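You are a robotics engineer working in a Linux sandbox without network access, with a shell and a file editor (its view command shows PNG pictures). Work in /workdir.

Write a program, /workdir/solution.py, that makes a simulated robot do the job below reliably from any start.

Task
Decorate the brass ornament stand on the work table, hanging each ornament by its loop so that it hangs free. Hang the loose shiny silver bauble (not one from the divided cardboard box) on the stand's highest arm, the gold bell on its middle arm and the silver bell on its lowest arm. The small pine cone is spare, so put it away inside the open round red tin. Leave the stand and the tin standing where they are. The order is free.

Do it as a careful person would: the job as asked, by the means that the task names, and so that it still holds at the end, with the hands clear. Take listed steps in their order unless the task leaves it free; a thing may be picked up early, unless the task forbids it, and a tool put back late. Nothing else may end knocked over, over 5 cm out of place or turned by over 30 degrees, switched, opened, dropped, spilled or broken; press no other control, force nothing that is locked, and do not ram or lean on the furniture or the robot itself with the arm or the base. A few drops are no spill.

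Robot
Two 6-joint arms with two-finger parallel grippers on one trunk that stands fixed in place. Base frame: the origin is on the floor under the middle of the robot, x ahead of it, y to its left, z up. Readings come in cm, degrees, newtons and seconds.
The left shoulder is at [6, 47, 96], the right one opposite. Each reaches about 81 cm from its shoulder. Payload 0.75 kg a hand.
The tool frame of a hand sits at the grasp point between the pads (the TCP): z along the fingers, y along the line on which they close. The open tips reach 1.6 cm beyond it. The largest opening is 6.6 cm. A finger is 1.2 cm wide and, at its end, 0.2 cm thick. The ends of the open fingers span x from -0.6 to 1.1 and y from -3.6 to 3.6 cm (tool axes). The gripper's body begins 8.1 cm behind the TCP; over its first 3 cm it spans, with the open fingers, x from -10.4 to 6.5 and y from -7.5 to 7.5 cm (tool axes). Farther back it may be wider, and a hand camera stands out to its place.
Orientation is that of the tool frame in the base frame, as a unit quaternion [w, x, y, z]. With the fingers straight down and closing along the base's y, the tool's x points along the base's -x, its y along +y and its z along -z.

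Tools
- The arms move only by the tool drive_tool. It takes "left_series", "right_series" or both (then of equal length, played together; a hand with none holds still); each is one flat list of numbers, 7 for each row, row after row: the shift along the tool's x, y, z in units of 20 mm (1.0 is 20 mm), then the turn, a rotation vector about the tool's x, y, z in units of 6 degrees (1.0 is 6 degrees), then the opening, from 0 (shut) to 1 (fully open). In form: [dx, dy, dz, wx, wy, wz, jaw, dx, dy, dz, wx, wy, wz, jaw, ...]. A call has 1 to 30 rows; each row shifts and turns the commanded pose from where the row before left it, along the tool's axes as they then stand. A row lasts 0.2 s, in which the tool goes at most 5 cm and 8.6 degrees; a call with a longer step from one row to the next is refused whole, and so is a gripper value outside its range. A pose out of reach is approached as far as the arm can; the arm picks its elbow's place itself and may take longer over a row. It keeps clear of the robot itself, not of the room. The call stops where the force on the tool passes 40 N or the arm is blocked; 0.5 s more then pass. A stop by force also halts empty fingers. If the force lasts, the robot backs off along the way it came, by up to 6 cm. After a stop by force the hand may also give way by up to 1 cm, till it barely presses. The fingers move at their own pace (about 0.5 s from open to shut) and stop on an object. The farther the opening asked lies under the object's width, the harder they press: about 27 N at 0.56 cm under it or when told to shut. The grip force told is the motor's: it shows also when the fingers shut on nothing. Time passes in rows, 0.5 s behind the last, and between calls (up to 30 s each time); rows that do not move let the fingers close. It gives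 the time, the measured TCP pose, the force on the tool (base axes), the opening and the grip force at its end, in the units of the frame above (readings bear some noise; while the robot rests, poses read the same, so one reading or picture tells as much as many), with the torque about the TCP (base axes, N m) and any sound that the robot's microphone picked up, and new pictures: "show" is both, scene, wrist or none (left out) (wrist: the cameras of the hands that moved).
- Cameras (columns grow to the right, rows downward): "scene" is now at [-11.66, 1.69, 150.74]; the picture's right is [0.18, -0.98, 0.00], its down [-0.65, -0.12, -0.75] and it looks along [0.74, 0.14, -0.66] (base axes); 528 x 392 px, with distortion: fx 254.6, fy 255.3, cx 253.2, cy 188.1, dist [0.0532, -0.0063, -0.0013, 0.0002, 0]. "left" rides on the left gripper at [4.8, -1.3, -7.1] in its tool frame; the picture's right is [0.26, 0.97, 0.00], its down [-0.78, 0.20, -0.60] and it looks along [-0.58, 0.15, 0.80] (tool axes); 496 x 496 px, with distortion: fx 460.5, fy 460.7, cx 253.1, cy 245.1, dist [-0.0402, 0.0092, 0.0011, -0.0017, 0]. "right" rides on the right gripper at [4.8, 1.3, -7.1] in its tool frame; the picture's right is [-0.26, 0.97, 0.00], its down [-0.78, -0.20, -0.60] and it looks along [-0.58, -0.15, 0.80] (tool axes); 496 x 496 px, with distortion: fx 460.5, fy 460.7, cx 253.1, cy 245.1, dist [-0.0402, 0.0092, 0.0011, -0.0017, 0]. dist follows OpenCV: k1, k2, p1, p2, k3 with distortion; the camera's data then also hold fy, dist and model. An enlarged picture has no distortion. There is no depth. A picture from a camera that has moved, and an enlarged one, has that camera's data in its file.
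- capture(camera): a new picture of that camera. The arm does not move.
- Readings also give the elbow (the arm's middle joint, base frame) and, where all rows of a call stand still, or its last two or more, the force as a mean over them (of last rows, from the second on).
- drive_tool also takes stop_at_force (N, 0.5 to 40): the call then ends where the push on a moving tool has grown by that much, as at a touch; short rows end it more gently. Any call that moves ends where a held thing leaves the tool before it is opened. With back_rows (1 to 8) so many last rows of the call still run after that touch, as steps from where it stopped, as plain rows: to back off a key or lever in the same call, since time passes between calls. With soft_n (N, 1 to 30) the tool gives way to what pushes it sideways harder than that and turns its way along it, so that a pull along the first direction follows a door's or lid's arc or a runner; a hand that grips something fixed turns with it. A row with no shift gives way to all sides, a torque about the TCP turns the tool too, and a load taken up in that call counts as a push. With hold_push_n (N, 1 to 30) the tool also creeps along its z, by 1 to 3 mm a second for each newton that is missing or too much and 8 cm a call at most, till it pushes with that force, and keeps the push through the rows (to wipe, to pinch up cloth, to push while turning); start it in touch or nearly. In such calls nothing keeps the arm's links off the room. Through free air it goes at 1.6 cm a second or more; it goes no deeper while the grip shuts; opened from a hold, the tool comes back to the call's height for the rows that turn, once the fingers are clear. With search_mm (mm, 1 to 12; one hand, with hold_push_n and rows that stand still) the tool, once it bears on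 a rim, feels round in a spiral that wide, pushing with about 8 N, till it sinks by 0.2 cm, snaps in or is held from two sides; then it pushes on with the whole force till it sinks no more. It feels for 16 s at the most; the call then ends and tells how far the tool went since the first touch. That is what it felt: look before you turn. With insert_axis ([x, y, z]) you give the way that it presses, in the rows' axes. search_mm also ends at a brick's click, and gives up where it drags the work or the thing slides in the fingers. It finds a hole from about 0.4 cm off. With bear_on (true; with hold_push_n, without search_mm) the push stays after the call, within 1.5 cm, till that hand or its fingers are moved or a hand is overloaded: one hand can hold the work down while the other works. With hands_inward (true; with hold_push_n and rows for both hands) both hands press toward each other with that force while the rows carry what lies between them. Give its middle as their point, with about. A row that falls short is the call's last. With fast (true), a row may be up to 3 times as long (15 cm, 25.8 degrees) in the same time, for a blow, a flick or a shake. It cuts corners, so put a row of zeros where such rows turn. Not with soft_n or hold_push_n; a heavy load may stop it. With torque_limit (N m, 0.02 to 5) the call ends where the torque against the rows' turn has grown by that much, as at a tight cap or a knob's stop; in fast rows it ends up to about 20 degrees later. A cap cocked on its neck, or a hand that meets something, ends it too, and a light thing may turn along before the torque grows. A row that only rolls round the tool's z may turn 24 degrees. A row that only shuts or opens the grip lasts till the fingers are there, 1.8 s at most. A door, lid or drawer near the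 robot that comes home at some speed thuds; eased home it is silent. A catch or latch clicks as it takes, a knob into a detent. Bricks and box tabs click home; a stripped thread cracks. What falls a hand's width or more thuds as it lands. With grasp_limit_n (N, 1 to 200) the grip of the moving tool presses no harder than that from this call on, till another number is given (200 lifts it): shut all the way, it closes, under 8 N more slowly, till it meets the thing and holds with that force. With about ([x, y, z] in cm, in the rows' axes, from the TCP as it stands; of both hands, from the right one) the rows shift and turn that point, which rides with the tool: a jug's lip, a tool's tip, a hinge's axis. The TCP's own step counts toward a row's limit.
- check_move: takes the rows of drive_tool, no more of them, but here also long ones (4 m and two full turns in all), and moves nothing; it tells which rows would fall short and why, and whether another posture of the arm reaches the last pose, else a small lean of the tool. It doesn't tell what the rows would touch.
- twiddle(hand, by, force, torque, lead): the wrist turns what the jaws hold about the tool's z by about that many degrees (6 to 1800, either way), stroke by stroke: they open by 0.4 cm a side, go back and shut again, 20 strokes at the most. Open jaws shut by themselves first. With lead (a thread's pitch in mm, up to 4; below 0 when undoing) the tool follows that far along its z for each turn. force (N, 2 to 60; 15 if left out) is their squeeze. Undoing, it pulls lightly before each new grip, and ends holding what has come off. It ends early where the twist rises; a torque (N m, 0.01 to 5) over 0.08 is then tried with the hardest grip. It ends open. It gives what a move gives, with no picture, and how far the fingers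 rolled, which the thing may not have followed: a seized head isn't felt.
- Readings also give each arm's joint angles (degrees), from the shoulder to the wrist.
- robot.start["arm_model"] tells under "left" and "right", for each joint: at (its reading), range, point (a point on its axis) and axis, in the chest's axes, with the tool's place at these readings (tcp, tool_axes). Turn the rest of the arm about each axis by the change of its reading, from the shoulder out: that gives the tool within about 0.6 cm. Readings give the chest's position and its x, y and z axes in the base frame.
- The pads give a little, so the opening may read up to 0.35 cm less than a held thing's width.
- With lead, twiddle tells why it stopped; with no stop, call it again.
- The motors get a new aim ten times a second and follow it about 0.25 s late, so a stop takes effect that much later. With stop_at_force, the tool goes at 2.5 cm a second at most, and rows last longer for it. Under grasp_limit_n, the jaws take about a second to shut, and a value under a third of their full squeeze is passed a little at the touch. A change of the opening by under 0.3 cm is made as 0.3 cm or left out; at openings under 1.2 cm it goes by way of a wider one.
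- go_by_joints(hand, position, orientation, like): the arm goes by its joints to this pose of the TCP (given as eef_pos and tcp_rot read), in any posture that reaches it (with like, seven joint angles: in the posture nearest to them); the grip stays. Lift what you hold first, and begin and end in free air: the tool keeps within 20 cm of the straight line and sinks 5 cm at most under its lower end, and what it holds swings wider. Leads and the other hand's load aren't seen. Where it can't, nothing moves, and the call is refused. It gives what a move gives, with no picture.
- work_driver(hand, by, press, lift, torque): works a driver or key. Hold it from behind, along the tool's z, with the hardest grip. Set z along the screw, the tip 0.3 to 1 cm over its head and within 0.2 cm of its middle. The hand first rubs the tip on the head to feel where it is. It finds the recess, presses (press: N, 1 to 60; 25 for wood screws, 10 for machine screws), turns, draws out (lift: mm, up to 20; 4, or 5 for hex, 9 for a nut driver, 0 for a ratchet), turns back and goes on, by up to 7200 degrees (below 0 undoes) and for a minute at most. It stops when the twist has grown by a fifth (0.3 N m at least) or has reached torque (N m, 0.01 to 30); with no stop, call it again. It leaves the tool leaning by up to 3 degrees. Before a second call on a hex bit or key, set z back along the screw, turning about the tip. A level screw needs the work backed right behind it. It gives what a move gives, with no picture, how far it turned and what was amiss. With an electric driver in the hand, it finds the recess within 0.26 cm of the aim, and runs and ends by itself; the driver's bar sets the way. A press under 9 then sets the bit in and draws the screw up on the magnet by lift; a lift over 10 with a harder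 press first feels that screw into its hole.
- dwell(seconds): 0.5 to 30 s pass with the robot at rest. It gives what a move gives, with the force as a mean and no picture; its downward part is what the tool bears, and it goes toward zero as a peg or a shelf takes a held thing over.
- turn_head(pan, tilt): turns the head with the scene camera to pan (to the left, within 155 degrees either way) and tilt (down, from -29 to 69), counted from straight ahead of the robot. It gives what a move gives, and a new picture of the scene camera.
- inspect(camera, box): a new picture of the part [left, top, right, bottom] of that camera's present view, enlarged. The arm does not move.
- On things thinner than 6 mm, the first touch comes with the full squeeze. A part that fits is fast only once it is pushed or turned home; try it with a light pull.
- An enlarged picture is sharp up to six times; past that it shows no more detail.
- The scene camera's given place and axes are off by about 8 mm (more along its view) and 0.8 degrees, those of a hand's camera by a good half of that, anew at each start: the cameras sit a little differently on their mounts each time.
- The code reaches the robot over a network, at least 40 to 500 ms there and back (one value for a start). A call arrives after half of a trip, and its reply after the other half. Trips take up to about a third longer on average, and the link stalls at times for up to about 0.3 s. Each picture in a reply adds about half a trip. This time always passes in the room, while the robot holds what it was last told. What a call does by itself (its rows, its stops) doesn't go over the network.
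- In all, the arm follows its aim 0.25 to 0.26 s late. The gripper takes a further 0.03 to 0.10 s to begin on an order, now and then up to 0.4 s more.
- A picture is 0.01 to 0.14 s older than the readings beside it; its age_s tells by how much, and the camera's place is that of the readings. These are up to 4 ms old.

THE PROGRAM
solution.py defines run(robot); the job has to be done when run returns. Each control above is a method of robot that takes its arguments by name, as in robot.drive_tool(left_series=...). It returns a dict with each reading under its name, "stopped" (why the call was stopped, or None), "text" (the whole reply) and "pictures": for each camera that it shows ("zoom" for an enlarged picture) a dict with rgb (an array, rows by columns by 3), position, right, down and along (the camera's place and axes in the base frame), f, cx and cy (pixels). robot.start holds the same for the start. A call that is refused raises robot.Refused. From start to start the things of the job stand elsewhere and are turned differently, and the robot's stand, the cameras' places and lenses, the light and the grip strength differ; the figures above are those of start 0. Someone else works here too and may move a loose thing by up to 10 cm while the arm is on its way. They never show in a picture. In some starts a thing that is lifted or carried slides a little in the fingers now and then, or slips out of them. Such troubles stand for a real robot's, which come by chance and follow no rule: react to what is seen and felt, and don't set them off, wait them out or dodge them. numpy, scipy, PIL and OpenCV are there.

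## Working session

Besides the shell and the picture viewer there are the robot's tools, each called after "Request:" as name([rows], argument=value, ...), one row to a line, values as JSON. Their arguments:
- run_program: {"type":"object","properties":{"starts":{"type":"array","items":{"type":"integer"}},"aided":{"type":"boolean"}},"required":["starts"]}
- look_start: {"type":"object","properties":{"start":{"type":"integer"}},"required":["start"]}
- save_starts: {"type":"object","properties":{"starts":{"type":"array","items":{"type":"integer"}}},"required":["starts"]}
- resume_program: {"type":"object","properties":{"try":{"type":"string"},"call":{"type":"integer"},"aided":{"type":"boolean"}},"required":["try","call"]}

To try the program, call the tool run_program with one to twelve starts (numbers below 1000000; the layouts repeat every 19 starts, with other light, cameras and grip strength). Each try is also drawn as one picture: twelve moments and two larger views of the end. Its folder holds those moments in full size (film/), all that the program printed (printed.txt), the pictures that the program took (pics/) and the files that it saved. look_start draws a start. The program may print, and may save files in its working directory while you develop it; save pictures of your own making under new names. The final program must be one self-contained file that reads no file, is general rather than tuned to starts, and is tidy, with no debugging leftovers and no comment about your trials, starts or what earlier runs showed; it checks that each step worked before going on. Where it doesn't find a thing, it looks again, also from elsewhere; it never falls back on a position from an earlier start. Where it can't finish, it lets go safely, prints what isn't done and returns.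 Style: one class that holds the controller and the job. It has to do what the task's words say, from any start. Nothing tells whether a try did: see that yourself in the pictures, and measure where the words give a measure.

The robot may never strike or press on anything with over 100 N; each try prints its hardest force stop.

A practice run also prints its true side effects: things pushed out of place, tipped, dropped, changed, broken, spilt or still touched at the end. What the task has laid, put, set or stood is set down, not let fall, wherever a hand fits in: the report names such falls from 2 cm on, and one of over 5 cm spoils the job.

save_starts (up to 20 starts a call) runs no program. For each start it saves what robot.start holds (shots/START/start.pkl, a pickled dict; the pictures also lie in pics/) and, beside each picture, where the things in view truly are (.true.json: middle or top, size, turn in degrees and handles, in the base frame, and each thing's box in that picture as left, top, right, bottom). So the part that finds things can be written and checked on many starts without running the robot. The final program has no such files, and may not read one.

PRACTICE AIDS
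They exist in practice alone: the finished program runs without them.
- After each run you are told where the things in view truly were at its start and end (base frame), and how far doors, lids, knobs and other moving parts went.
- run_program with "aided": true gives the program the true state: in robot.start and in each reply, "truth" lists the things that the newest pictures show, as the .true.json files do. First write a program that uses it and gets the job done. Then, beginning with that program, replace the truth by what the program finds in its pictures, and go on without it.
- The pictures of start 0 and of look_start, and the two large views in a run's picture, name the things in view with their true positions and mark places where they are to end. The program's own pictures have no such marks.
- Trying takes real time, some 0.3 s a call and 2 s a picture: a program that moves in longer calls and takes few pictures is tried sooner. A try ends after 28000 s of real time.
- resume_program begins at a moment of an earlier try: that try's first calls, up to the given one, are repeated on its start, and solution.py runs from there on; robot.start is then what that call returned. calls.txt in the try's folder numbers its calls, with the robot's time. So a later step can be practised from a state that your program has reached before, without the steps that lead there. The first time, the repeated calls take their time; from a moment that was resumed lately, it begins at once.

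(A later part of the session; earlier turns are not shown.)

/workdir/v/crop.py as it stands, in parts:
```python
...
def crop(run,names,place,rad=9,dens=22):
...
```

View /workdir/runs/029_start217/film.png

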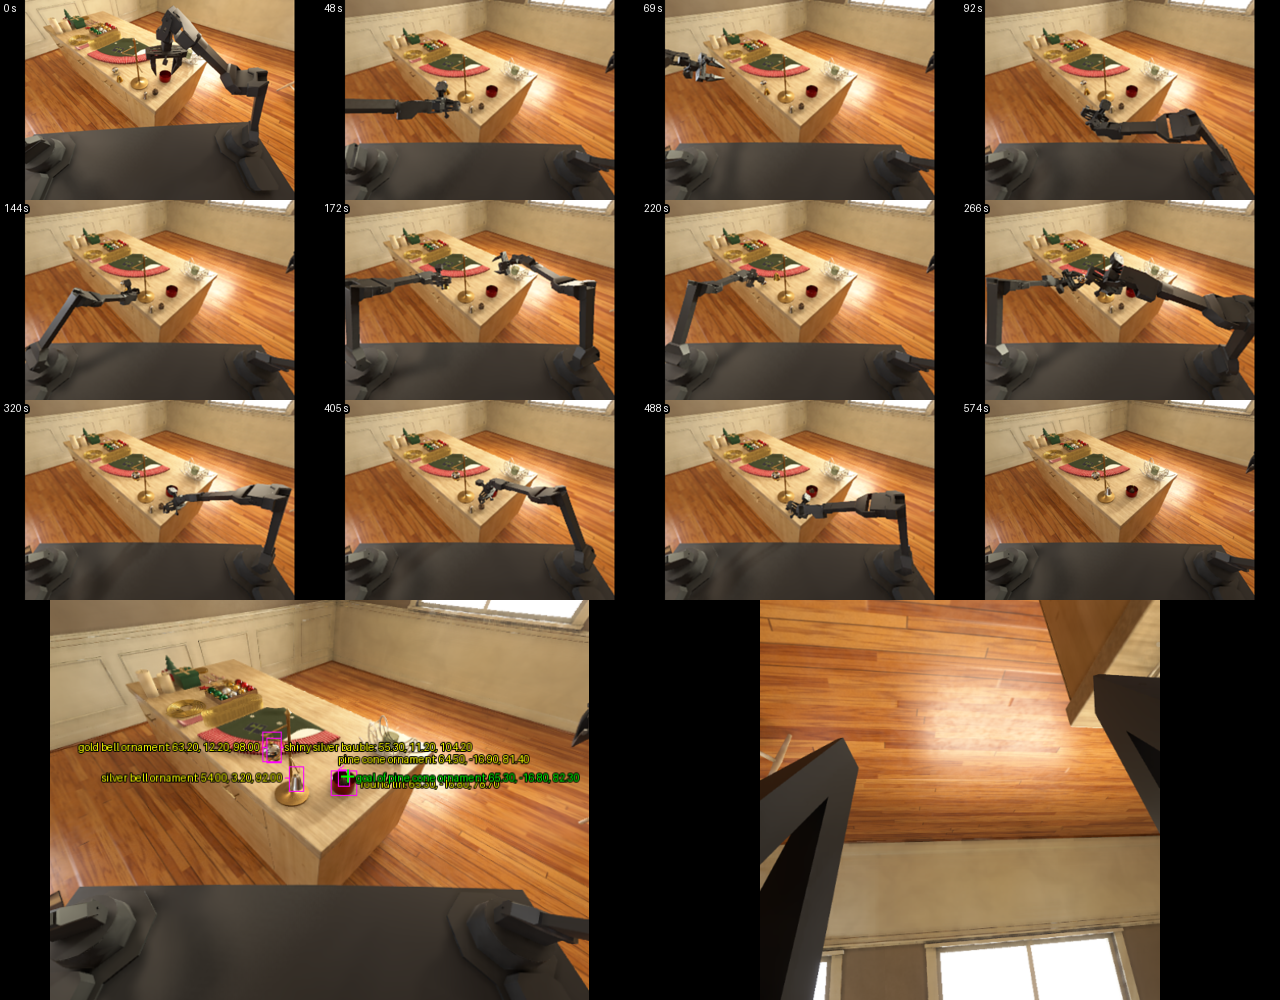

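```bash
cd /workdir && ls runs/029_start217 runs/029_start217/pics | head -120 | tr '\n' ' '; echo; sed -n 125,195p runs/029_start217/calls.txt | cut -c1-150
```

```text
runs/029_start217: calls.txt film film.png pics printed.txt solution.py  runs/029_start217/pics: 000_left.json 000_left.png 000_right.json 000_right.png 000_scene.json 000_scene.png 003_scene.json 003_scene.png 004_zoom.json 004_zoom.png 005_zoom.json 005_zoom.png 006_zoom.json 006_zoom.png 007_zoom.json 007_zoom.png 010_left.json 010_left.png 013_left.json 013_left.png 018_left.json 018_left.png 025_right.json 025_right.png 028_right.json 028_right.png 031_right.json 031_right.png 035_zoom.json 035_zoom.png 036_zoom.json 036_zoom.png 037_zoom.json 037_zoom.png 038_zoom.json 038_zoom.png 041_left.json 041_left.png 047_left.json 047_left.png 049_left.json 049_left.png 054_right.json 054_right.png 058_right.json 058_right.png 059_zoom.json 059_zoom.png 063_right.json 063_right.png 071_zoom.json 071_zoom.png 072_zoom.json 072_zoom.png 073_zoom.json 073_zoom.png 074_zoom.json 074_zoom.png 077_left.json 077_left.png 082_left.json 082_left.png 085_left.json 085_left.png 090_right.json 090_right.png 095_right.json 095_right.png 096_zoom.json 096_zoom.png 099_right.json 099_right.png 109_zoom.json 109_zoom.png 110_zoom.json 110_zoom.png 111_zoom.json 111_zoom.png 112_zoom.json 112_zoom.png 115_right.json 115_right.png 117_right.json 117_right.png 120_right.json 120_right.png 126_right.json 126_right.png 131_zoom.json 131_zoom.png 132_right.json 132_right.png 142_zoom.json 142_zoom.png 143_zoom.json 143_zoom.png 144_zoom.json 144_zoom.png 145_zoom.json 145_zoom.png 147_right.json 147_right.png 151_right.json 151_right.png 154_zoom.json 154_zoom.png 155_zoom.json 155_zoom.png 156_zoom.json 156_zoom.png 157_zoom.json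 
125 416.8 s drive_tool
126 417.1 s inspect
127 417.5 s inspect
128 417.9 s inspect
129 418.3 s inspect
130 430.2 s drive_tool
131 431.1 s drive_tool
132 431.4 s capture
133 438.2 s drive_tool
134 438.4 s capture
135 441.0 s drive_tool
136 441.2 s capture
137 444.6 s drive_tool
138 446.2 s drive_tool
139 449.4 s drive_tool
140 452.1 s drive_tool
141 455.9 s drive_tool
142 456.2 s inspect
143 456.7 s capture
144 458.6 s drive_tool
145 458.9 s inspect
146 459.3 s capture
147 463.3 s drive_tool
148 465.4 s drive_tool
149 469.2 s drive_tool
150 475.6 s drive_tool
151 477.8 s drive_tool
152 478.0 s inspect
153 478.4 s inspect
154 478.8 s inspect
155 479.2 s inspect
156 488.4 s drive_tool
157 490.0 s drive_tool
158 490.3 s capture
159 496.4 s drive_tool
160 503.3 s drive_tool
161 504.4 s drive_tool
162 504.7 s capture
163 507.1 s drive_tool
164 507.4 s capture
165 510.6 s drive_tool
166 514.0 s drive_tool
167 516.9 s drive_tool
168 517.2 s capture
169 519.8 s drive_tool
170 520.0 s capture
171 522.8 s drive_tool
172 523.1 s capture
173 526.8 s drive_tool
174 531.5 s drive_tool
175 531.8 s capture
176 535.1 s drive_tool
177 537.3 s drive_tool
178 541.5 s drive_tool
179 548.3 s drive_tool
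180 549.4 s drive_tool
181 556.5 s drive_tool
182 557.7 s drive_tool
183 557.9 s inspect
184 558.4 s inspect
185 558.7 s inspect
186 559.1 s inspect
187 560.2 s inspect
188 560.6 s inspect
189 561.0 s inspect
190 561.6 s inspect
191 568.0 s drive_tool
192 568.2 s capture
193 573.4 s drive_tool
```

```bash
cd /workdir && ls runs/029_start217/pics/*.png | xargs -n1 basename | tail -n 32 | tr '\n' ' '; sed -n 1,30p dev/mont.py
```

```text
151_right.png 154_zoom.png 155_zoom.png 156_zoom.png 157_zoom.png 161_right.png 163_right.png 165_right.png 172_zoom.png 173_right.png 175_zoom.png 176_right.png 182_zoom.png 183_zoom.png 184_zoom.png 185_zoom.png 189_right.png 193_right.png 195_right.png 200_left.png 202_left.png 204_left.png 207_left.png 216_zoom.png 217_zoom.png 218_zoom.png 219_zoom.png 220_zoom.png 221_zoom.png 222_zoom.png 223_zoom.png 225_left.png import sys, cv2, numpy as np
def mont(ims, cols, scale=1.0):
    h=max(i.shape[0] for i in ims); w=max(i.shape[1] for i in ims)
    rows=(len(ims)+cols-1)//cols
    o=np.zeros((rows*h,cols*w,3),np.uint8)
    for k,i in enumerate(ims):
        o[k//cols*h:k//cols*h+i.shape[0],k%cols*w:k%cols*w+i.shape[1]]=i
    if scale!=1: o=cv2.resize(o,None,fx=scale,fy=scale,interpolation=cv2.INTER_AREA if scale<1 else cv2.INTER_CUBIC)
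    return o
if __name__=='__main__':
    out,cols,scale=sys.argv[1],int(sys.argv[2]),float(sys.argv[3])
    import os
    ims=[]
    if os.path.exists(out): os.remove(out)
    for f in filter(os.path.exists,sys.argv[4:]):
        i=cv2.imread(f); cv2.putText(i,'/'.join(f.split('/')[-3:]).replace('pics/',''),(4,30),0,0.4,(0,255,0),1); ims.append(i)
    cv2.imwrite(out,mont(ims,cols,scale))
```

```bash
cd /workdir && P=runs/029_start217/pics; python3 dev/mont.py v/t217.png 3 0.8 $P/172_zoom.png $P/173_right.png $P/175_zoom.png $P/176_right.png $P/189_right.png $P/193_right.png $P/195_right.png $P/202_left.png $P/225_left.png
```

```text
(no output)
```

View /workdir/v/t217.png

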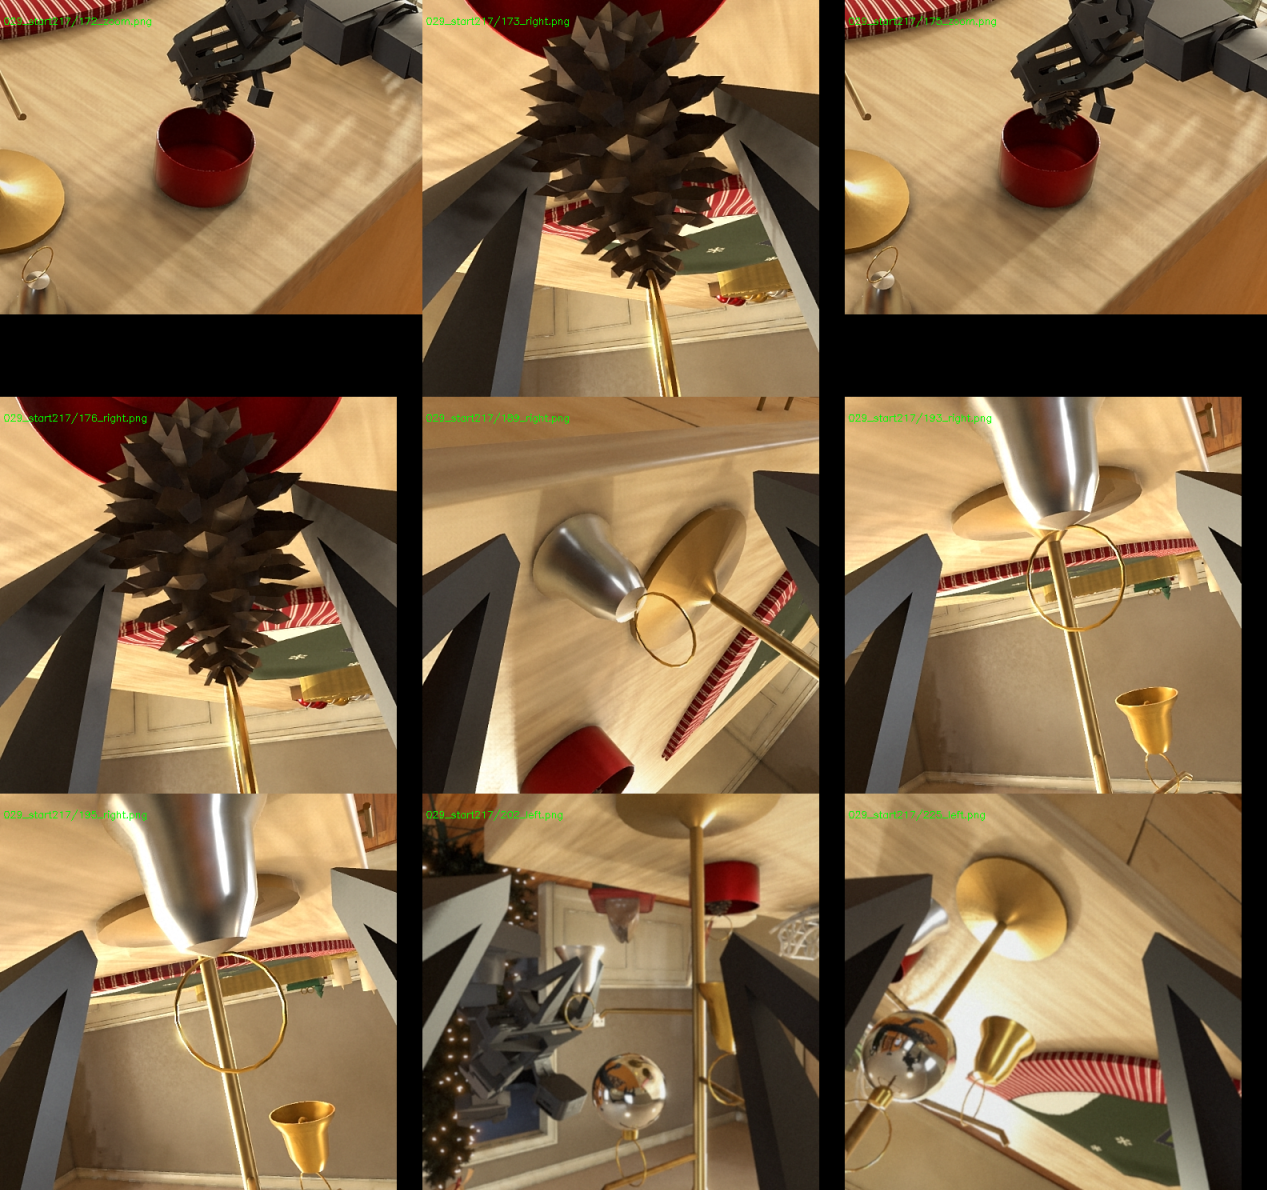

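```bash
cd /workdir && P=runs/029_start217/pics; python3 dev/mont.py v/t217.png 3 0.8 $P/120_right.png $P/126_right.png $P/131_zoom.png $P/132_right.png $P/147_right.png $P/151_right.png $P/161_right.png $P/163_right.png $P/165_right.png; sed -n 92,125p runs/029_start217/calls.txt | tr '\n' ';'
```

```text
92 328.4 s drive_tool;93 328.7 s capture;94 331.1 s drive_tool;95 332.6 s drive_tool;96 332.9 s capture;97 334.9 s drive_tool;98 336.4 s drive_tool;99 338.0 s drive_tool;100 339.6 s drive_tool;101 339.9 s capture;102 343.0 s drive_tool;103 346.0 s drive_tool;104 348.8 s drive_tool;105 355.4 s drive_tool;106 355.6 s inspect;107 356.0 s capture;108 358.4 s drive_tool;109 365.9 s drive_tool;110 367.4 s drive_tool;111 371.2 s drive_tool;112 373.3 s drive_tool;113 377.1 s drive_tool;114 383.9 s drive_tool;115 384.1 s inspect;116 384.5 s inspect;117 384.9 s inspect;118 385.3 s inspect;119 396.6 s drive_tool;120 396.9 s capture;121 405.3 s drive_tool;122 407.5 s drive_tool;123 407.7 s capture;124 414.7 s drive_tool;125 416.8 s drive_tool;
```

View /workdir/v/t217.png

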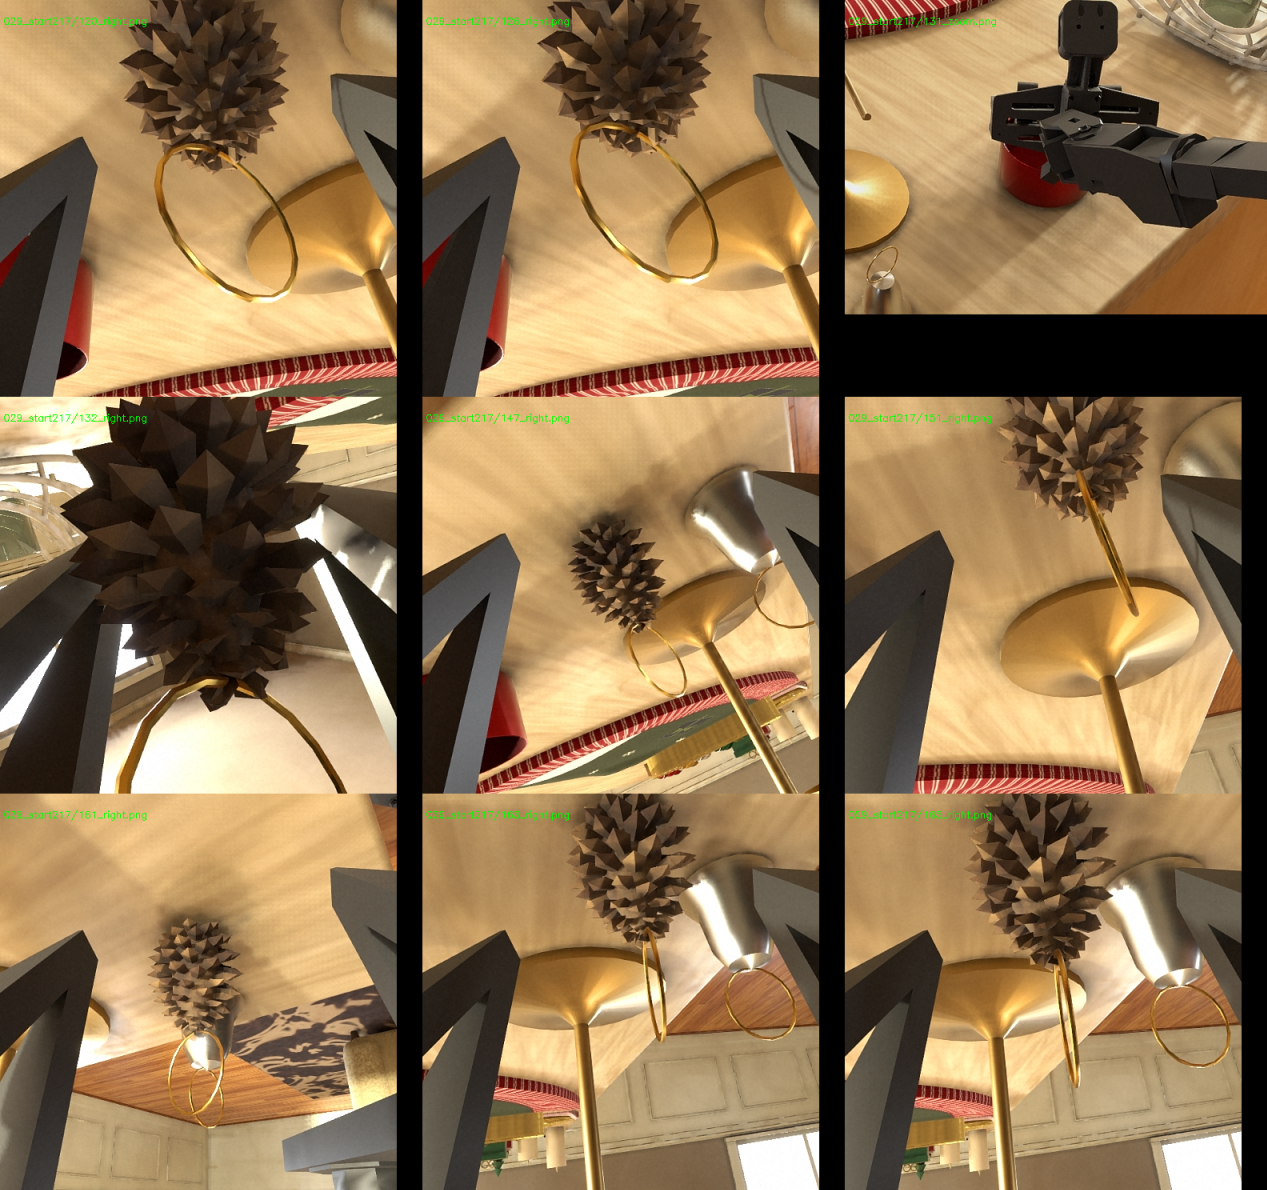

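Request:
run_program(starts=[2750,224,225,226,227,228,230,231,236,239,242,248])

```text
start 2750: the program ran to its end; ended at 460 s after 173 calls; force stops 0; side effects: none; picture: runs/030_start2750/film.png
truly, at the start (base frame, cm): shiny silver bauble middle [76.4, 28.3, 78.1], turned 135.0 degrees; top arm of the stand top [55.9, 10.6, 109.2], turned -135.0 degrees; gold bell ornament middle [67.7, 19.9, 80.6], turned -134.0 degrees; middle arm of the stand top [63.2, 12.2, 102.2], turned 160.0 degrees; silver bell ornament middle [46.0, 0.7, 80.6], turned 135.0 degrees; low arm of the stand top [54.2, 3.3, 96.2], turned -70.0 degrees; pine cone ornament middle [52.0, -7.6, 81.0], turned -83.0 degrees; round tin middle [60.0, -19.7, 78.7], turned -138.0 degrees
truly, at the end (base frame, cm): shiny silver bauble middle [54.5, 11.9, 104.2], turned 55.0 degrees; top arm of the stand top [55.9, 10.6, 109.2], turned -135.0 degrees; gold bell ornament middle [63.1, 12.0, 98.0], turned 117.0 degrees; middle arm of the stand top [63.2, 12.2, 102.2], turned 160.0 degrees; silver bell ornament middle [53.5, 3.0, 92.0], turned 130.0 degrees; low arm of the stand top [54.2, 3.3, 96.2], turned -70.0 degrees; pine cone ornament middle [59.7, -19.6, 81.4], turned -103.0 degrees; round tin middle [60.0, -19.7, 78.7], turned -138.0 degrees
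truly, parts that move: right back drawer slides from 0 (shut) to 320 (open) mm: 0 at the start, 0 to 0 on the way, 0 at the end
silver bell: the silver bell is not where it was

start 224: the program ran to its end; ended at 462 s after 169 calls; force stops 0; side effects: none; picture: runs/030_start224/film.png
truly, at the start (base frame, cm): shiny silver bauble middle [72.9, 24.8, 78.1], turned 135.0 degrees; top arm of the stand top [52.3, 7.1, 109.2], turned -135.0 degrees; gold bell ornament middle [62.2, 17.7, 80.6], turned -40.0 degrees; middle arm of the stand top [59.7, 8.7, 102.2], turned 160.0 degrees; silver bell ornament middle [42.4, -2.8, 80.6], turned 135.0 degrees; low arm of the stand top [50.7, -0.3, 96.2], turned -70.0 degrees; pine cone ornament middle [38.7, -10.3, 81.0], turned 56.0 degrees; round tin middle [51.8, -24.7, 78.7], turned 179.0 degrees
truly, at the end (base frame, cm): shiny silver bauble middle [51.5, 7.8, 104.3], turned 71.0 degrees; top arm of the stand top [52.3, 7.1, 109.2], turned -135.0 degrees; gold bell ornament middle [60.1, 9.7, 98.0], turned -59.0 degrees; middle arm of the stand top [59.7, 8.7, 102.2], turned 160.0 degrees; silver bell ornament middle [50.5, -0.3, 92.0], turned 115.0 degrees; low arm of the stand top [50.7, -0.3, 96.2], turned -70.0 degrees; pine cone ornament middle [51.6, -24.7, 81.4], turned 16.0 degrees; round tin middle [51.8, -24.7, 78.7], turned 179.0 degrees
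truly, parts that move: right back drawer slides from 0 (shut) to 320 (open) mm: 0 at the start, 0 to 0 on the way, 0 at the end

start 225: the program ran to its end; ended at 441 s after 161 calls; force stops 0; side effects: none; picture: runs/030_start225/film.png
truly, at the start (base frame, cm): shiny silver bauble middle [69.3, 21.3, 78.1], turned 135.0 degrees; top arm of the stand top [48.8, 3.5, 109.2], turned -135.0 degrees; gold bell ornament middle [58.0, 12.7, 80.6], turned 135.0 degrees; middle arm of the stand top [56.1, 5.2, 102.2], turned 160.0 degrees; silver bell ornament middle [38.9, -6.4, 80.6], turned 135.0 degrees; low arm of the stand top [47.2, -3.8, 96.2], turned -70.0 degrees; pine cone ornament middle [37.1, -14.6, 81.0], turned 157.0 degrees; round tin middle [55.0, -27.4, 78.7], turned -81.0 degrees; brass ornament stand middle [52.5, -0.2, 95.2], turned -45.0 degrees
truly, at the end (base frame, cm): shiny silver bauble middle [48.1, 4.3, 104.2], turned 33.0 degrees; top arm of the stand top [48.8, 3.5, 109.2], turned -135.0 degrees; gold bell ornament middle [56.4, 5.9, 98.0], turned 130.0 degrees; middle arm of the stand top [56.1, 5.2, 102.2], turned 160.0 degrees; silver bell ornament middle [46.6, -4.0, 92.0], turned 133.0 degrees; low arm of the stand top [47.2, -3.8, 96.2], turned -70.0 degrees; pine cone ornament middle [54.6, -27.3, 81.4], turned 122.0 degrees; round tin middle [54.8, -27.4, 78.7], turned -79.0 degrees
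truly, parts that move: right back drawer slides from 0 (shut) to 320 (open) mm: 0 at the start, 0 to 0 on the way, 0 at the end
silver bell: the silver bell is not where it was

start 226: the program ran to its end; ended at 421 s after 159 calls; force stops 0; side effects: none; picture: runs/030_start226/film.png
truly, at the start (base frame, cm): shiny silver bauble middle [76.4, 28.3, 78.1], turned 135.0 degrees; top arm of the stand top [55.9, 10.6, 109.2], turned -135.0 degrees; gold bell ornament middle [66.0, 21.5, 80.6], turned 141.0 degrees; middle arm of the stand top [63.2, 12.2, 102.2], turned 160.0 degrees; silver bell ornament middle [46.0, 0.7, 80.6], turned 135.0 degrees; low arm of the stand top [54.2, 3.3, 96.2], turned -70.0 degrees; pine cone ornament middle [41.6, -8.4, 81.0], turned 123.0 degrees; round tin middle [57.2, -17.7, 78.7], turned -33.0 degrees
truly, at the end (base frame, cm): shiny silver bauble middle [55.2, 11.2, 104.2], turned 54.0 degrees; top arm of the stand top [55.9, 10.6, 109.2], turned -135.0 degrees; gold bell ornament middle [63.5, 13.0, 98.0], turned 144.0 degrees; middle arm of the stand top [63.2, 12.2, 102.2], turned 160.0 degrees; silver bell ornament middle [53.9, 3.2, 92.0], turned 133.0 degrees; low arm of the stand top [54.2, 3.3, 96.2], turned -70.0 degrees; pine cone ornament middle [56.9, -17.8, 81.4], turned 91.0 degrees; round tin middle [57.2, -17.7, 78.7], turned -33.0 degrees
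truly, parts that move: right back drawer slides from 0 (shut) to 320 (open) mm: 0 at the start, 0 to 0 on the way, 0 at the end

start 227: the program ran to its end; ended at 384 s after 152 calls; force stops 0; side effects: none; picture: runs/030_start227/film.png
truly, at the start (base frame, cm): shiny silver bauble middle [76.4, 28.3, 78.1], turned 135.0 degrees; top arm of the stand top [55.9, 10.6, 109.2], turned -135.0 degrees; gold bell ornament middle [65.1, 19.8, 80.6], turned 135.0 degrees; middle arm of the stand top [63.2, 12.2, 102.2], turned 160.0 degrees; silver bell ornament middle [46.0, 0.7, 80.6], turned 135.0 degrees; low arm of the stand top [54.2, 3.3, 96.2], turned -70.0 degrees; pine cone ornament middle [45.5, -11.8, 81.0], turned 53.0 degrees; round tin middle [57.1, -16.7, 78.7], turned 103.0 degrees
truly, at the end (base frame, cm): shiny silver bauble middle [55.1, 11.3, 104.2], turned 54.0 degrees; top arm of the stand top [55.9, 10.6, 109.2], turned -135.0 degrees; gold bell ornament middle [63.4, 12.8, 98.0], turned 146.0 degrees; middle arm of the stand top [63.2, 12.2, 102.2], turned 160.0 degrees; silver bell ornament middle [53.3, 2.9, 92.0], turned 137.0 degrees; low arm of the stand top [54.2, 3.3, 96.2], turned -70.0 degrees; pine cone ornament middle [56.8, -16.4, 81.4], turned 64.0 degrees; round tin middle [57.1, -16.7, 78.7], turned 103.0 degrees
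truly, parts that move: right back drawer slides from 0 (shut) to 320 (open) mm: 0 at the start, 0 to 0 on the way, 0 at the end

start 228: the program ran to its end; ended at 516 s after 189 calls; force stops 0; side effects: none; picture: runs/030_start228/film.png
truly, at the start (base frame, cm): shiny silver bauble middle [69.3, 21.3, 78.1], turned 135.0 degrees; top arm of the stand top [48.8, 3.5, 109.2], turned -135.0 degrees; gold bell ornament middle [56.9, 15.7, 80.6], turned 132.0 degrees; middle arm of the stand top [56.1, 5.2, 102.2], turned 160.0 degrees; silver bell ornament middle [38.9, -6.4, 80.6], turned 135.0 degrees; low arm of the stand top [47.2, -3.8, 96.2], turned -70.0 degrees; pine cone ornament middle [36.3, -13.1, 81.0], turned -46.0 degrees; round tin middle [59.0, -19.5, 78.7], turned -41.0 degrees; brass ornament stand middle [52.5, -0.2, 95.2], turned -45.0 degrees
truly, at the end (base frame, cm): shiny silver bauble middle [48.1, 4.2, 104.3], turned 68.0 degrees; top arm of the stand top [48.8, 3.5, 109.2], turned -135.0 degrees; gold bell ornament middle [56.4, 5.9, 98.0], turned 121.0 degrees; middle arm of the stand top [56.1, 5.2, 102.2], turned 160.0 degrees; silver bell ornament middle [47.0, -3.9, 92.0], turned 126.0 degrees; low arm of the stand top [47.2, -3.8, 96.2], turned -70.0 degrees; pine cone ornament middle [58.6, -19.4, 81.4], turned 32.0 degrees; round tin middle [59.0, -19.5, 78.7], turned -41.0 degrees
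truly, parts that move: right back drawer slides from 0 (shut) to 320 (open) mm: 0 at the start, 0 to 0 on the way, 0 at the end
pine cone: the right arm stopped: stopped in row 10 (right hand): the held thing left the tool; the commanded pose is now the measured one

start 230: the program ran to its end; ended at 433 s after 154 calls; force stops 0; side effects: none; picture: runs/030_start230/film.png
truly, at the start (base frame, cm): shiny silver bauble middle [76.4, 28.3, 78.1], turned 135.0 degrees; top arm of the stand top [55.9, 10.6, 109.2], turned -135.0 degrees; gold bell ornament middle [65.1, 19.8, 80.6], turned 135.0 degrees; middle arm of the stand top [63.2, 12.2, 102.2], turned 160.0 degrees; silver bell ornament middle [48.1, -2.0, 80.6], turned -50.0 degrees; low arm of the stand top [54.2, 3.3, 96.2], turned -70.0 degrees; pine cone ornament middle [43.8, -9.9, 81.0], turned 135.0 degrees; round tin middle [56.7, -21.8, 78.7], turned 140.0 degrees
truly, at the end (base frame, cm): shiny silver bauble middle [55.1, 11.3, 104.3], turned 64.0 degrees; top arm of the stand top [55.9, 10.6, 109.2], turned -135.0 degrees; gold bell ornament middle [63.3, 12.7, 98.0], turned 146.0 degrees; middle arm of the stand top [63.2, 12.2, 102.2], turned 160.0 degrees; silver bell ornament middle [53.2, 2.8, 92.0], turned -50.0 degrees; low arm of the stand top [54.2, 3.3, 96.2], turned -70.0 degrees; pine cone ornament middle [56.6, -21.8, 81.4], turned 106.0 degrees; round tin middle [56.7, -21.8, 78.7], turned 140.0 degrees
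truly, parts that move: right back drawer slides from 0 (shut) to 320 (open) mm: 0 at the start, 0 to 0 on the way, 0 at the end

start 231: the program ran to its end; ended at 420 s after 148 calls; force stops 0; side effects: none; picture: runs/030_start231/film.png
truly, at the start (base frame, cm): shiny silver bauble middle [69.3, 21.3, 78.1], turned 135.0 degrees; top arm of the stand top [48.8, 3.5, 109.2], turned -135.0 degrees; gold bell ornament middle [58.0, 12.7, 80.6], turned 135.0 degrees; middle arm of the stand top [56.1, 5.2, 102.2], turned 160.0 degrees; silver bell ornament middle [39.2, -8.4, 80.6], turned -116.0 degrees; low arm of the stand top [47.2, -3.8, 96.2], turned -70.0 degrees; pine cone ornament middle [35.9, -17.0, 81.0], turned -51.0 degrees; round tin middle [53.3, -24.6, 78.7], turned -95.0 degrees
truly, at the end (base frame, cm): shiny silver bauble middle [48.3, 4.1, 104.2], turned 29.0 degrees; top arm of the stand top [48.8, 3.5, 109.2], turned -135.0 degrees; gold bell ornament middle [56.5, 6.2, 98.0], turned 136.0 degrees; middle arm of the stand top [56.1, 5.2, 102.2], turned 160.0 degrees; silver bell ornament middle [46.9, -3.9, 92.0], turned -67.0 degrees; low arm of the stand top [47.2, -3.8, 96.2], turned -70.0 degrees; pine cone ornament middle [52.8, -24.6, 81.4], turned -67.0 degrees; round tin middle [53.1, -24.6, 78.7], turned -94.0 degrees
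truly, parts that move: right back drawer slides from 0 (shut) to 320 (open) mm: 0 at the start, 0 to 0 on the way, 0 at the end

start 236: the program ran to its end; ended at 475 s after 176 calls; force stops 0; side effects: none; picture: runs/030_start236/film.png
truly, at the start (base frame, cm): shiny silver bauble middle [76.4, 28.3, 78.1], turned 135.0 degrees; top arm of the stand top [55.9, 10.6, 109.2], turned -135.0 degrees; gold bell ornament middle [65.1, 22.6, 80.6], turned -129.0 degrees; middle arm of the stand top [63.2, 12.2, 102.2], turned 160.0 degrees; silver bell ornament middle [46.0, 0.7, 80.6], turned 135.0 degrees; low arm of the stand top [54.2, 3.3, 96.2], turned -70.0 degrees; pine cone ornament middle [48.2, -6.9, 81.0], turned -119.0 degrees; round tin middle [65.3, -16.8, 78.7], turned 83.0 degrees
truly, at the end (base frame, cm): shiny silver bauble middle [55.3, 11.1, 104.3], turned 25.0 degrees; top arm of the stand top [55.9, 10.6, 109.2], turned -135.0 degrees; gold bell ornament middle [63.4, 12.9, 98.0], turned 176.0 degrees; middle arm of the stand top [63.2, 12.2, 102.2], turned 160.0 degrees; silver bell ornament middle [53.0, 2.8, 92.0], turned 103.0 degrees; low arm of the stand top [54.2, 3.3, 96.2], turned -70.0 degrees; pine cone ornament middle [64.7, -16.5, 81.4], turned 166.0 degrees; round tin middle [65.2, -16.7, 78.7], turned 83.0 degrees
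truly, parts that move: right back drawer slides from 0 (shut) to 320 (open) mm: 0 at the start, 0 to 0 on the way, 0 at the end
pine cone: the right arm stopped: stopped in row 8 (right hand): the held thing left the tool; the commanded pose is now the measured one

start 239: the program ran to its end; ended at 464 s after 160 calls; force stops 0; side effects: none; picture: runs/030_start239/film.png
truly, at the start (base frame, cm): shiny silver bauble middle [76.4, 28.3, 78.1], turned 135.0 degrees; top arm of the stand top [55.9, 10.6, 109.2], turned -135.0 degrees; gold bell ornament middle [65.8, 21.8, 80.6], turned 43.0 degrees; middle arm of the stand top [63.2, 12.2, 102.2], turned 160.0 degrees; silver bell ornament middle [46.0, 0.7, 80.6], turned 135.0 degrees; low arm of the stand top [54.2, 3.3, 96.2], turned -70.0 degrees; pine cone ornament middle [44.6, -8.1, 81.0], turned 65.0 degrees; round tin middle [57.5, -23.0, 78.7], turned -173.0 degrees
truly, at the end (base frame, cm): shiny silver bauble middle [55.3, 11.1, 104.2], turned 59.0 degrees; top arm of the stand top [55.9, 10.6, 109.2], turned -135.0 degrees; gold bell ornament middle [63.4, 12.3, 98.2], turned -1.0 degrees; middle arm of the stand top [63.2, 12.2, 102.2], turned 160.0 degrees; silver bell ornament middle [53.4, 3.0, 92.0], turned 148.0 degrees; low arm of the stand top [54.2, 3.3, 96.2], turned -70.0 degrees; pine cone ornament middle [57.6, -22.8, 81.4], turned 26.0 degrees; round tin middle [57.5, -23.0, 78.7], turned -173.0 degrees
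truly, parts that move: right back drawer slides from 0 (shut) to 320 (open) mm: 0 at the start, 0 to 0 on the way, 0 at the end

start 242: the program ran to its end; ended at 462 s after 162 calls; force stops 0; side effects: none; picture: runs/030_start242/film.png
truly, at the start (base frame, cm): shiny silver bauble middle [76.4, 28.3, 78.1], turned 135.0 degrees; top arm of the stand top [55.9, 10.6, 109.2], turned -135.0 degrees; gold bell ornament middle [67.7, 19.9, 80.6], turned -134.0 degrees; middle arm of the stand top [63.2, 12.2, 102.2], turned 160.0 degrees; silver bell ornament middle [46.0, 0.7, 80.6], turned 135.0 degrees; low arm of the stand top [54.2, 3.3, 96.2], turned -70.0 degrees; pine cone ornament middle [52.0, -7.6, 81.0], turned -83.0 degrees; round tin middle [60.0, -19.7, 78.7], turned -138.0 degrees
truly, at the end (base frame, cm): shiny silver bauble middle [55.3, 11.2, 104.2], turned 54.0 degrees; top arm of the stand top [55.9, 10.6, 109.2], turned -135.0 degrees; gold bell ornament middle [63.1, 12.0, 98.0], turned -179.0 degrees; middle arm of the stand top [63.2, 12.2, 102.2], turned 160.0 degrees; silver bell ornament middle [53.0, 2.8, 92.0], turned 134.0 degrees; low arm of the stand top [54.2, 3.3, 96.2], turned -70.0 degrees; pine cone ornament middle [60.0, -19.6, 81.4], turned -102.0 degrees; round tin middle [60.0, -19.7, 78.7], turned -138.0 degrees
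truly, parts that move: right back drawer slides from 0 (shut) to 320 (open) mm: 0 at the start, 0 to 0 on the way, 0 at the end

start 248: the program ran to its end; ended at 471 s after 163 calls; force stops 0; side effects: none; picture: runs/030_start248/film.png
truly, at the start (base frame, cm): shiny silver bauble middle [76.4, 28.3, 78.1], turned 135.0 degrees; top arm of the stand top [55.9, 10.6, 109.2], turned -135.0 degrees; gold bell ornament middle [69.2, 18.5, 80.6], turned 126.0 degrees; middle arm of the stand top [63.2, 12.2, 102.2], turned 160.0 degrees; silver bell ornament middle [46.0, 0.7, 80.6], turned 135.0 degrees; low arm of the stand top [54.2, 3.3, 96.2], turned -70.0 degrees; pine cone ornament middle [48.5, -7.6, 81.0], turned -40.0 degrees; round tin middle [68.0, -15.4, 78.7], turned 118.0 degrees
truly, at the end (base frame, cm): shiny silver bauble middle [55.1, 11.4, 104.2], turned 57.0 degrees; top arm of the stand top [55.9, 10.6, 109.2], turned -135.0 degrees; gold bell ornament middle [63.3, 12.5, 98.0], turned 138.0 degrees; middle arm of the stand top [63.2, 12.2, 102.2], turned 160.0 degrees; silver bell ornament middle [53.1, 2.9, 92.0], turned 154.0 degrees; low arm of the stand top [54.2, 3.3, 96.2], turned -70.0 degrees; pine cone ornament middle [67.7, -15.5, 81.4], turned -89.0 degrees; round tin middle [68.0, -15.4, 78.7], turned 118.0 degrees
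truly, parts that move: right back drawer slides from 0 (shut) to 320 (open) mm: 0 at the start, 0 to 0 on the way, 0 at the end
```

```bash
cd /workdir; for s in 239 242 228 236; do echo $s; ls runs/030_start$s/pics/*.png | xargs -n1 basename | tail -n 30 | tr '\n' ' '; echo; cat runs/030_start$s/printed.txt; done; cat v/crop.py; cmp solution.py runs/030_start248/solution.py && echo same
```

```text
239
120_zoom.png 121_zoom.png 122_zoom.png 125_right.png 127_right.png 129_right.png 135_zoom.png 136_right.png 138_zoom.png 139_right.png 146_zoom.png 147_zoom.png 148_zoom.png 149_zoom.png 153_right.png 157_right.png 160_right.png 164_left.png 166_left.png 171_left.png 174_left.png 183_zoom.png 184_zoom.png 185_zoom.png 186_zoom.png 187_zoom.png 188_zoom.png 189_zoom.png 190_zoom.png 192_left.png 
242
121_zoom.png 124_right.png 126_right.png 128_right.png 134_zoom.png 135_right.png 137_zoom.png 138_right.png 145_zoom.png 146_zoom.png 147_zoom.png 148_zoom.png 151_right.png 156_right.png 159_right.png 164_left.png 166_left.png 168_left.png 170_left.png 172_left.png 177_left.png 185_zoom.png 186_zoom.png 187_zoom.png 188_zoom.png 189_zoom.png 190_zoom.png 191_zoom.png 192_zoom.png 194_left.png 
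228
150_zoom.png 151_zoom.png 152_zoom.png 155_right.png 157_right.png 160_right.png 166_zoom.png 167_right.png 169_zoom.png 170_right.png 178_zoom.png 179_zoom.png 180_zoom.png 181_zoom.png 183_right.png 188_right.png 190_right.png 194_left.png 196_left.png 198_left.png 202_left.png 211_zoom.png 212_zoom.png 213_zoom.png 214_zoom.png 215_zoom.png 216_zoom.png 217_zoom.png 218_zoom.png 220_left.png 
pine cone: the right arm stopped: stopped in row 10 (right hand): the held thing left the tool; the commanded pose is now the measured one
236
134_zoom.png 138_right.png 140_right.png 142_right.png 148_zoom.png 149_right.png 151_zoom.png 152_right.png 160_zoom.png 161_zoom.png 162_zoom.png 163_zoom.png 165_right.png 170_right.png 172_right.png 176_left.png 178_left.png 180_left.png 183_left.png 185_left.png 188_left.png 197_zoom.png 198_zoom.png 199_zoom.png 200_zoom.png 201_zoom.png 202_zoom.png 203_zoom.png 204_zoom.png 207_left.png 
pine cone: the right arm stopped: stopped in row 8 (right hand): the held thing left the tool; the commanded pose is now the measured one
exec(open('/workdir/dev/lib.py').read())
def pic(run,name):
    j=json.load(open(f'/workdir/runs/{run}/pics/{name}.json')); return j
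def crop(run,names,place,rad=9,dens=22):
    out=[]
    for n in names:
        try: j=pic(run,n)
        except Exception as e: print(n,e); continue
        if 'position' not in j: j=next(v for v in j.values() if isinstance(v,dict) and 'position' in v)
        j=dict(j,rgb=cv2.imread(f'/workdir/runs/{run}/pics/{n}.png')[...,::-1])
        v=make_view(j)
        if not in_sight(v,np.array(place,float)): continue
        p=patch(v,np.array(place,float),rad,dens); im=np.clip(p.rgb,0,255).astype(np.uint8)[...,::-1].copy()
        cv2.putText(im,run[4:]+' '+n,(3,14),0,.5,(0,255,0),1); out.append(im)
    return out
if __name__=='__main__':
    import os
    ims=crop('023_start191',['179_zoom','180_right','182_zoom','183_right']+['%d_zoom'%i for i in (189,190,191,192,231,232,233,234)],[68,-15.4,81])
    z=sorted(f[:-4] for f in os.listdir('/workdir/runs/023_start195/pics') if f.endswith('zoom.png'))
    ims+=crop('023_start195',z[-4:],[47.7,-24,80])
    while len(ims)%4: ims.append(0*ims[0])
    cv2.imwrite('/workdir/v/a.png',np.vstack([np.hstack(ims[i:i+4]) for i in range(0,len(ims),4)]))
same
```

```bash
cd /workdir && cat > v/end.py <<'E'
exec(open('/workdir/v/crop.py').read().split("if __name__")[0])
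import os
rows=[]
for s,names in (('239',['164_left','166_left','174_left','192_left']),('242',['164_left','168_left','177_left','194_left'])):
    rows+=[cv2.resize(cv2.imread(f'/workdir/runs/030_start{s}/pics/{n}.png'),(396,396)) for n in names]
cv2.imwrite('/workdir/v/a.png',np.vstack([np.hstack(rows[i:i+4]) for i in range(0,len(rows),4)]))
E
python3 v/end.py
```

```text
(no output)
```

View /workdir/v/a.png

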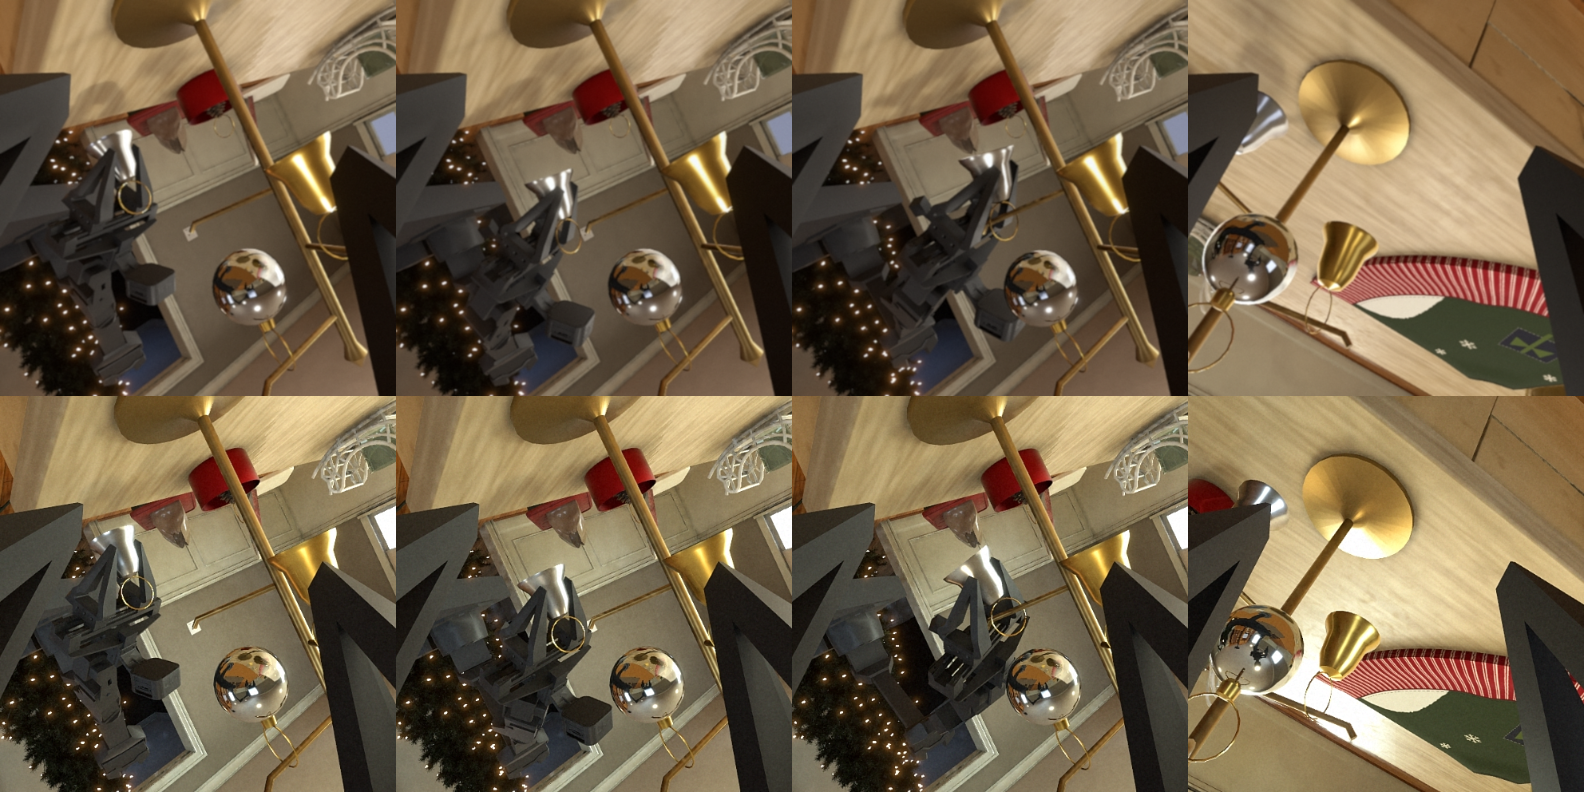

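View /workdir/runs/030_start228/film.png

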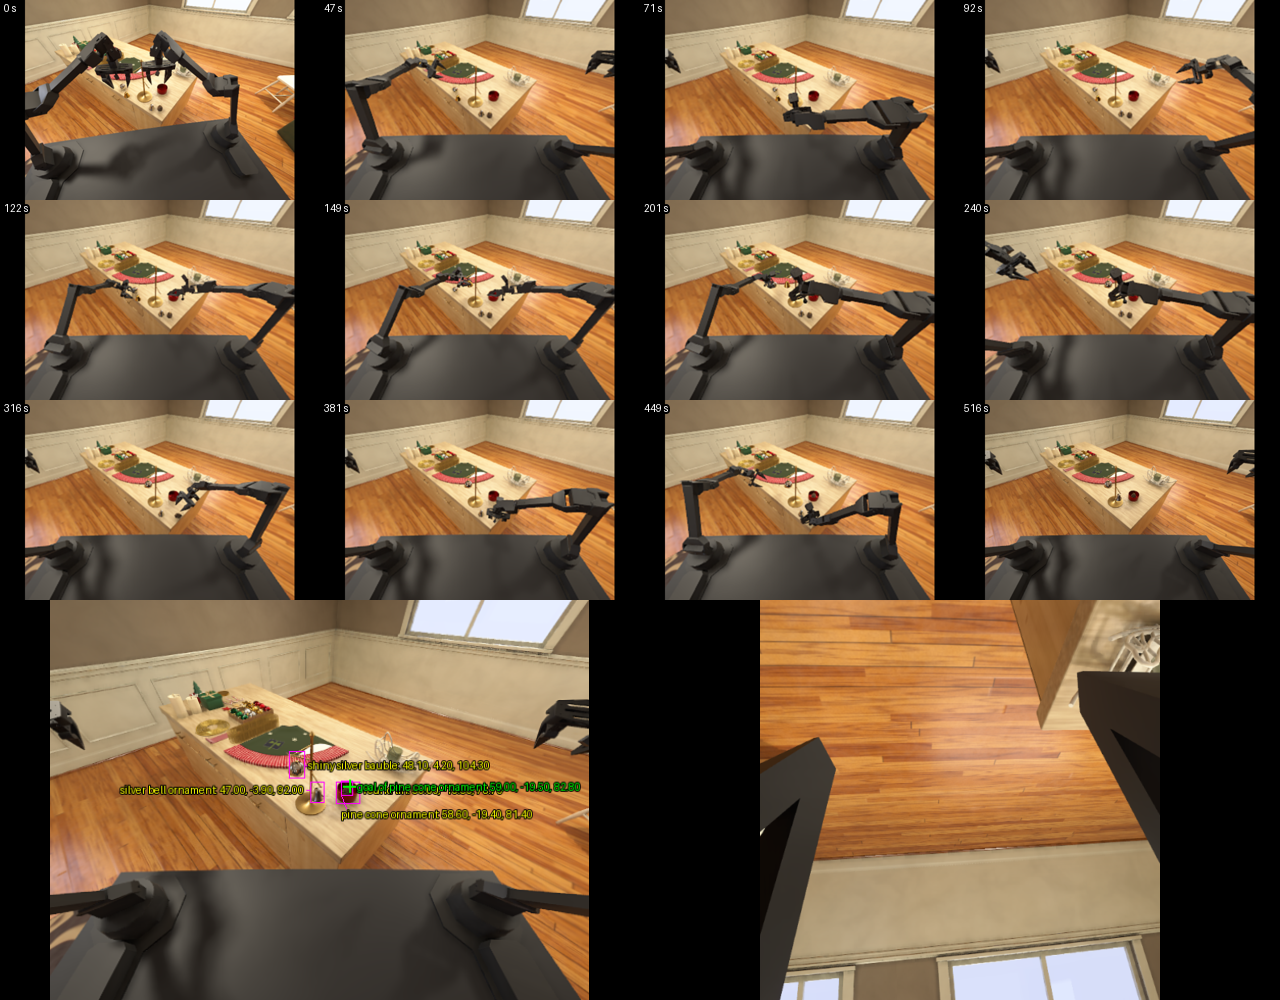

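```bash
cd /workdir && cmp solution.py dev/solution_tidy_v10.py && python3 -m py_compile solution.py && grep -n "^class \|^def run\|print(" solution.py; grep -n -i "start [0-9]\|trial\|debug\|truth\|pickle\|imwrite\|imread" solution.py
```

```text
734:class Decorator:
1553:            print(f'{name}: {trouble}')
1588:def run(robot):
1593:            print(f'Not done: the {thing.name} is not seen', f'on the {thing.arm} arm.' if thing.arm else 'in the tin.')
```

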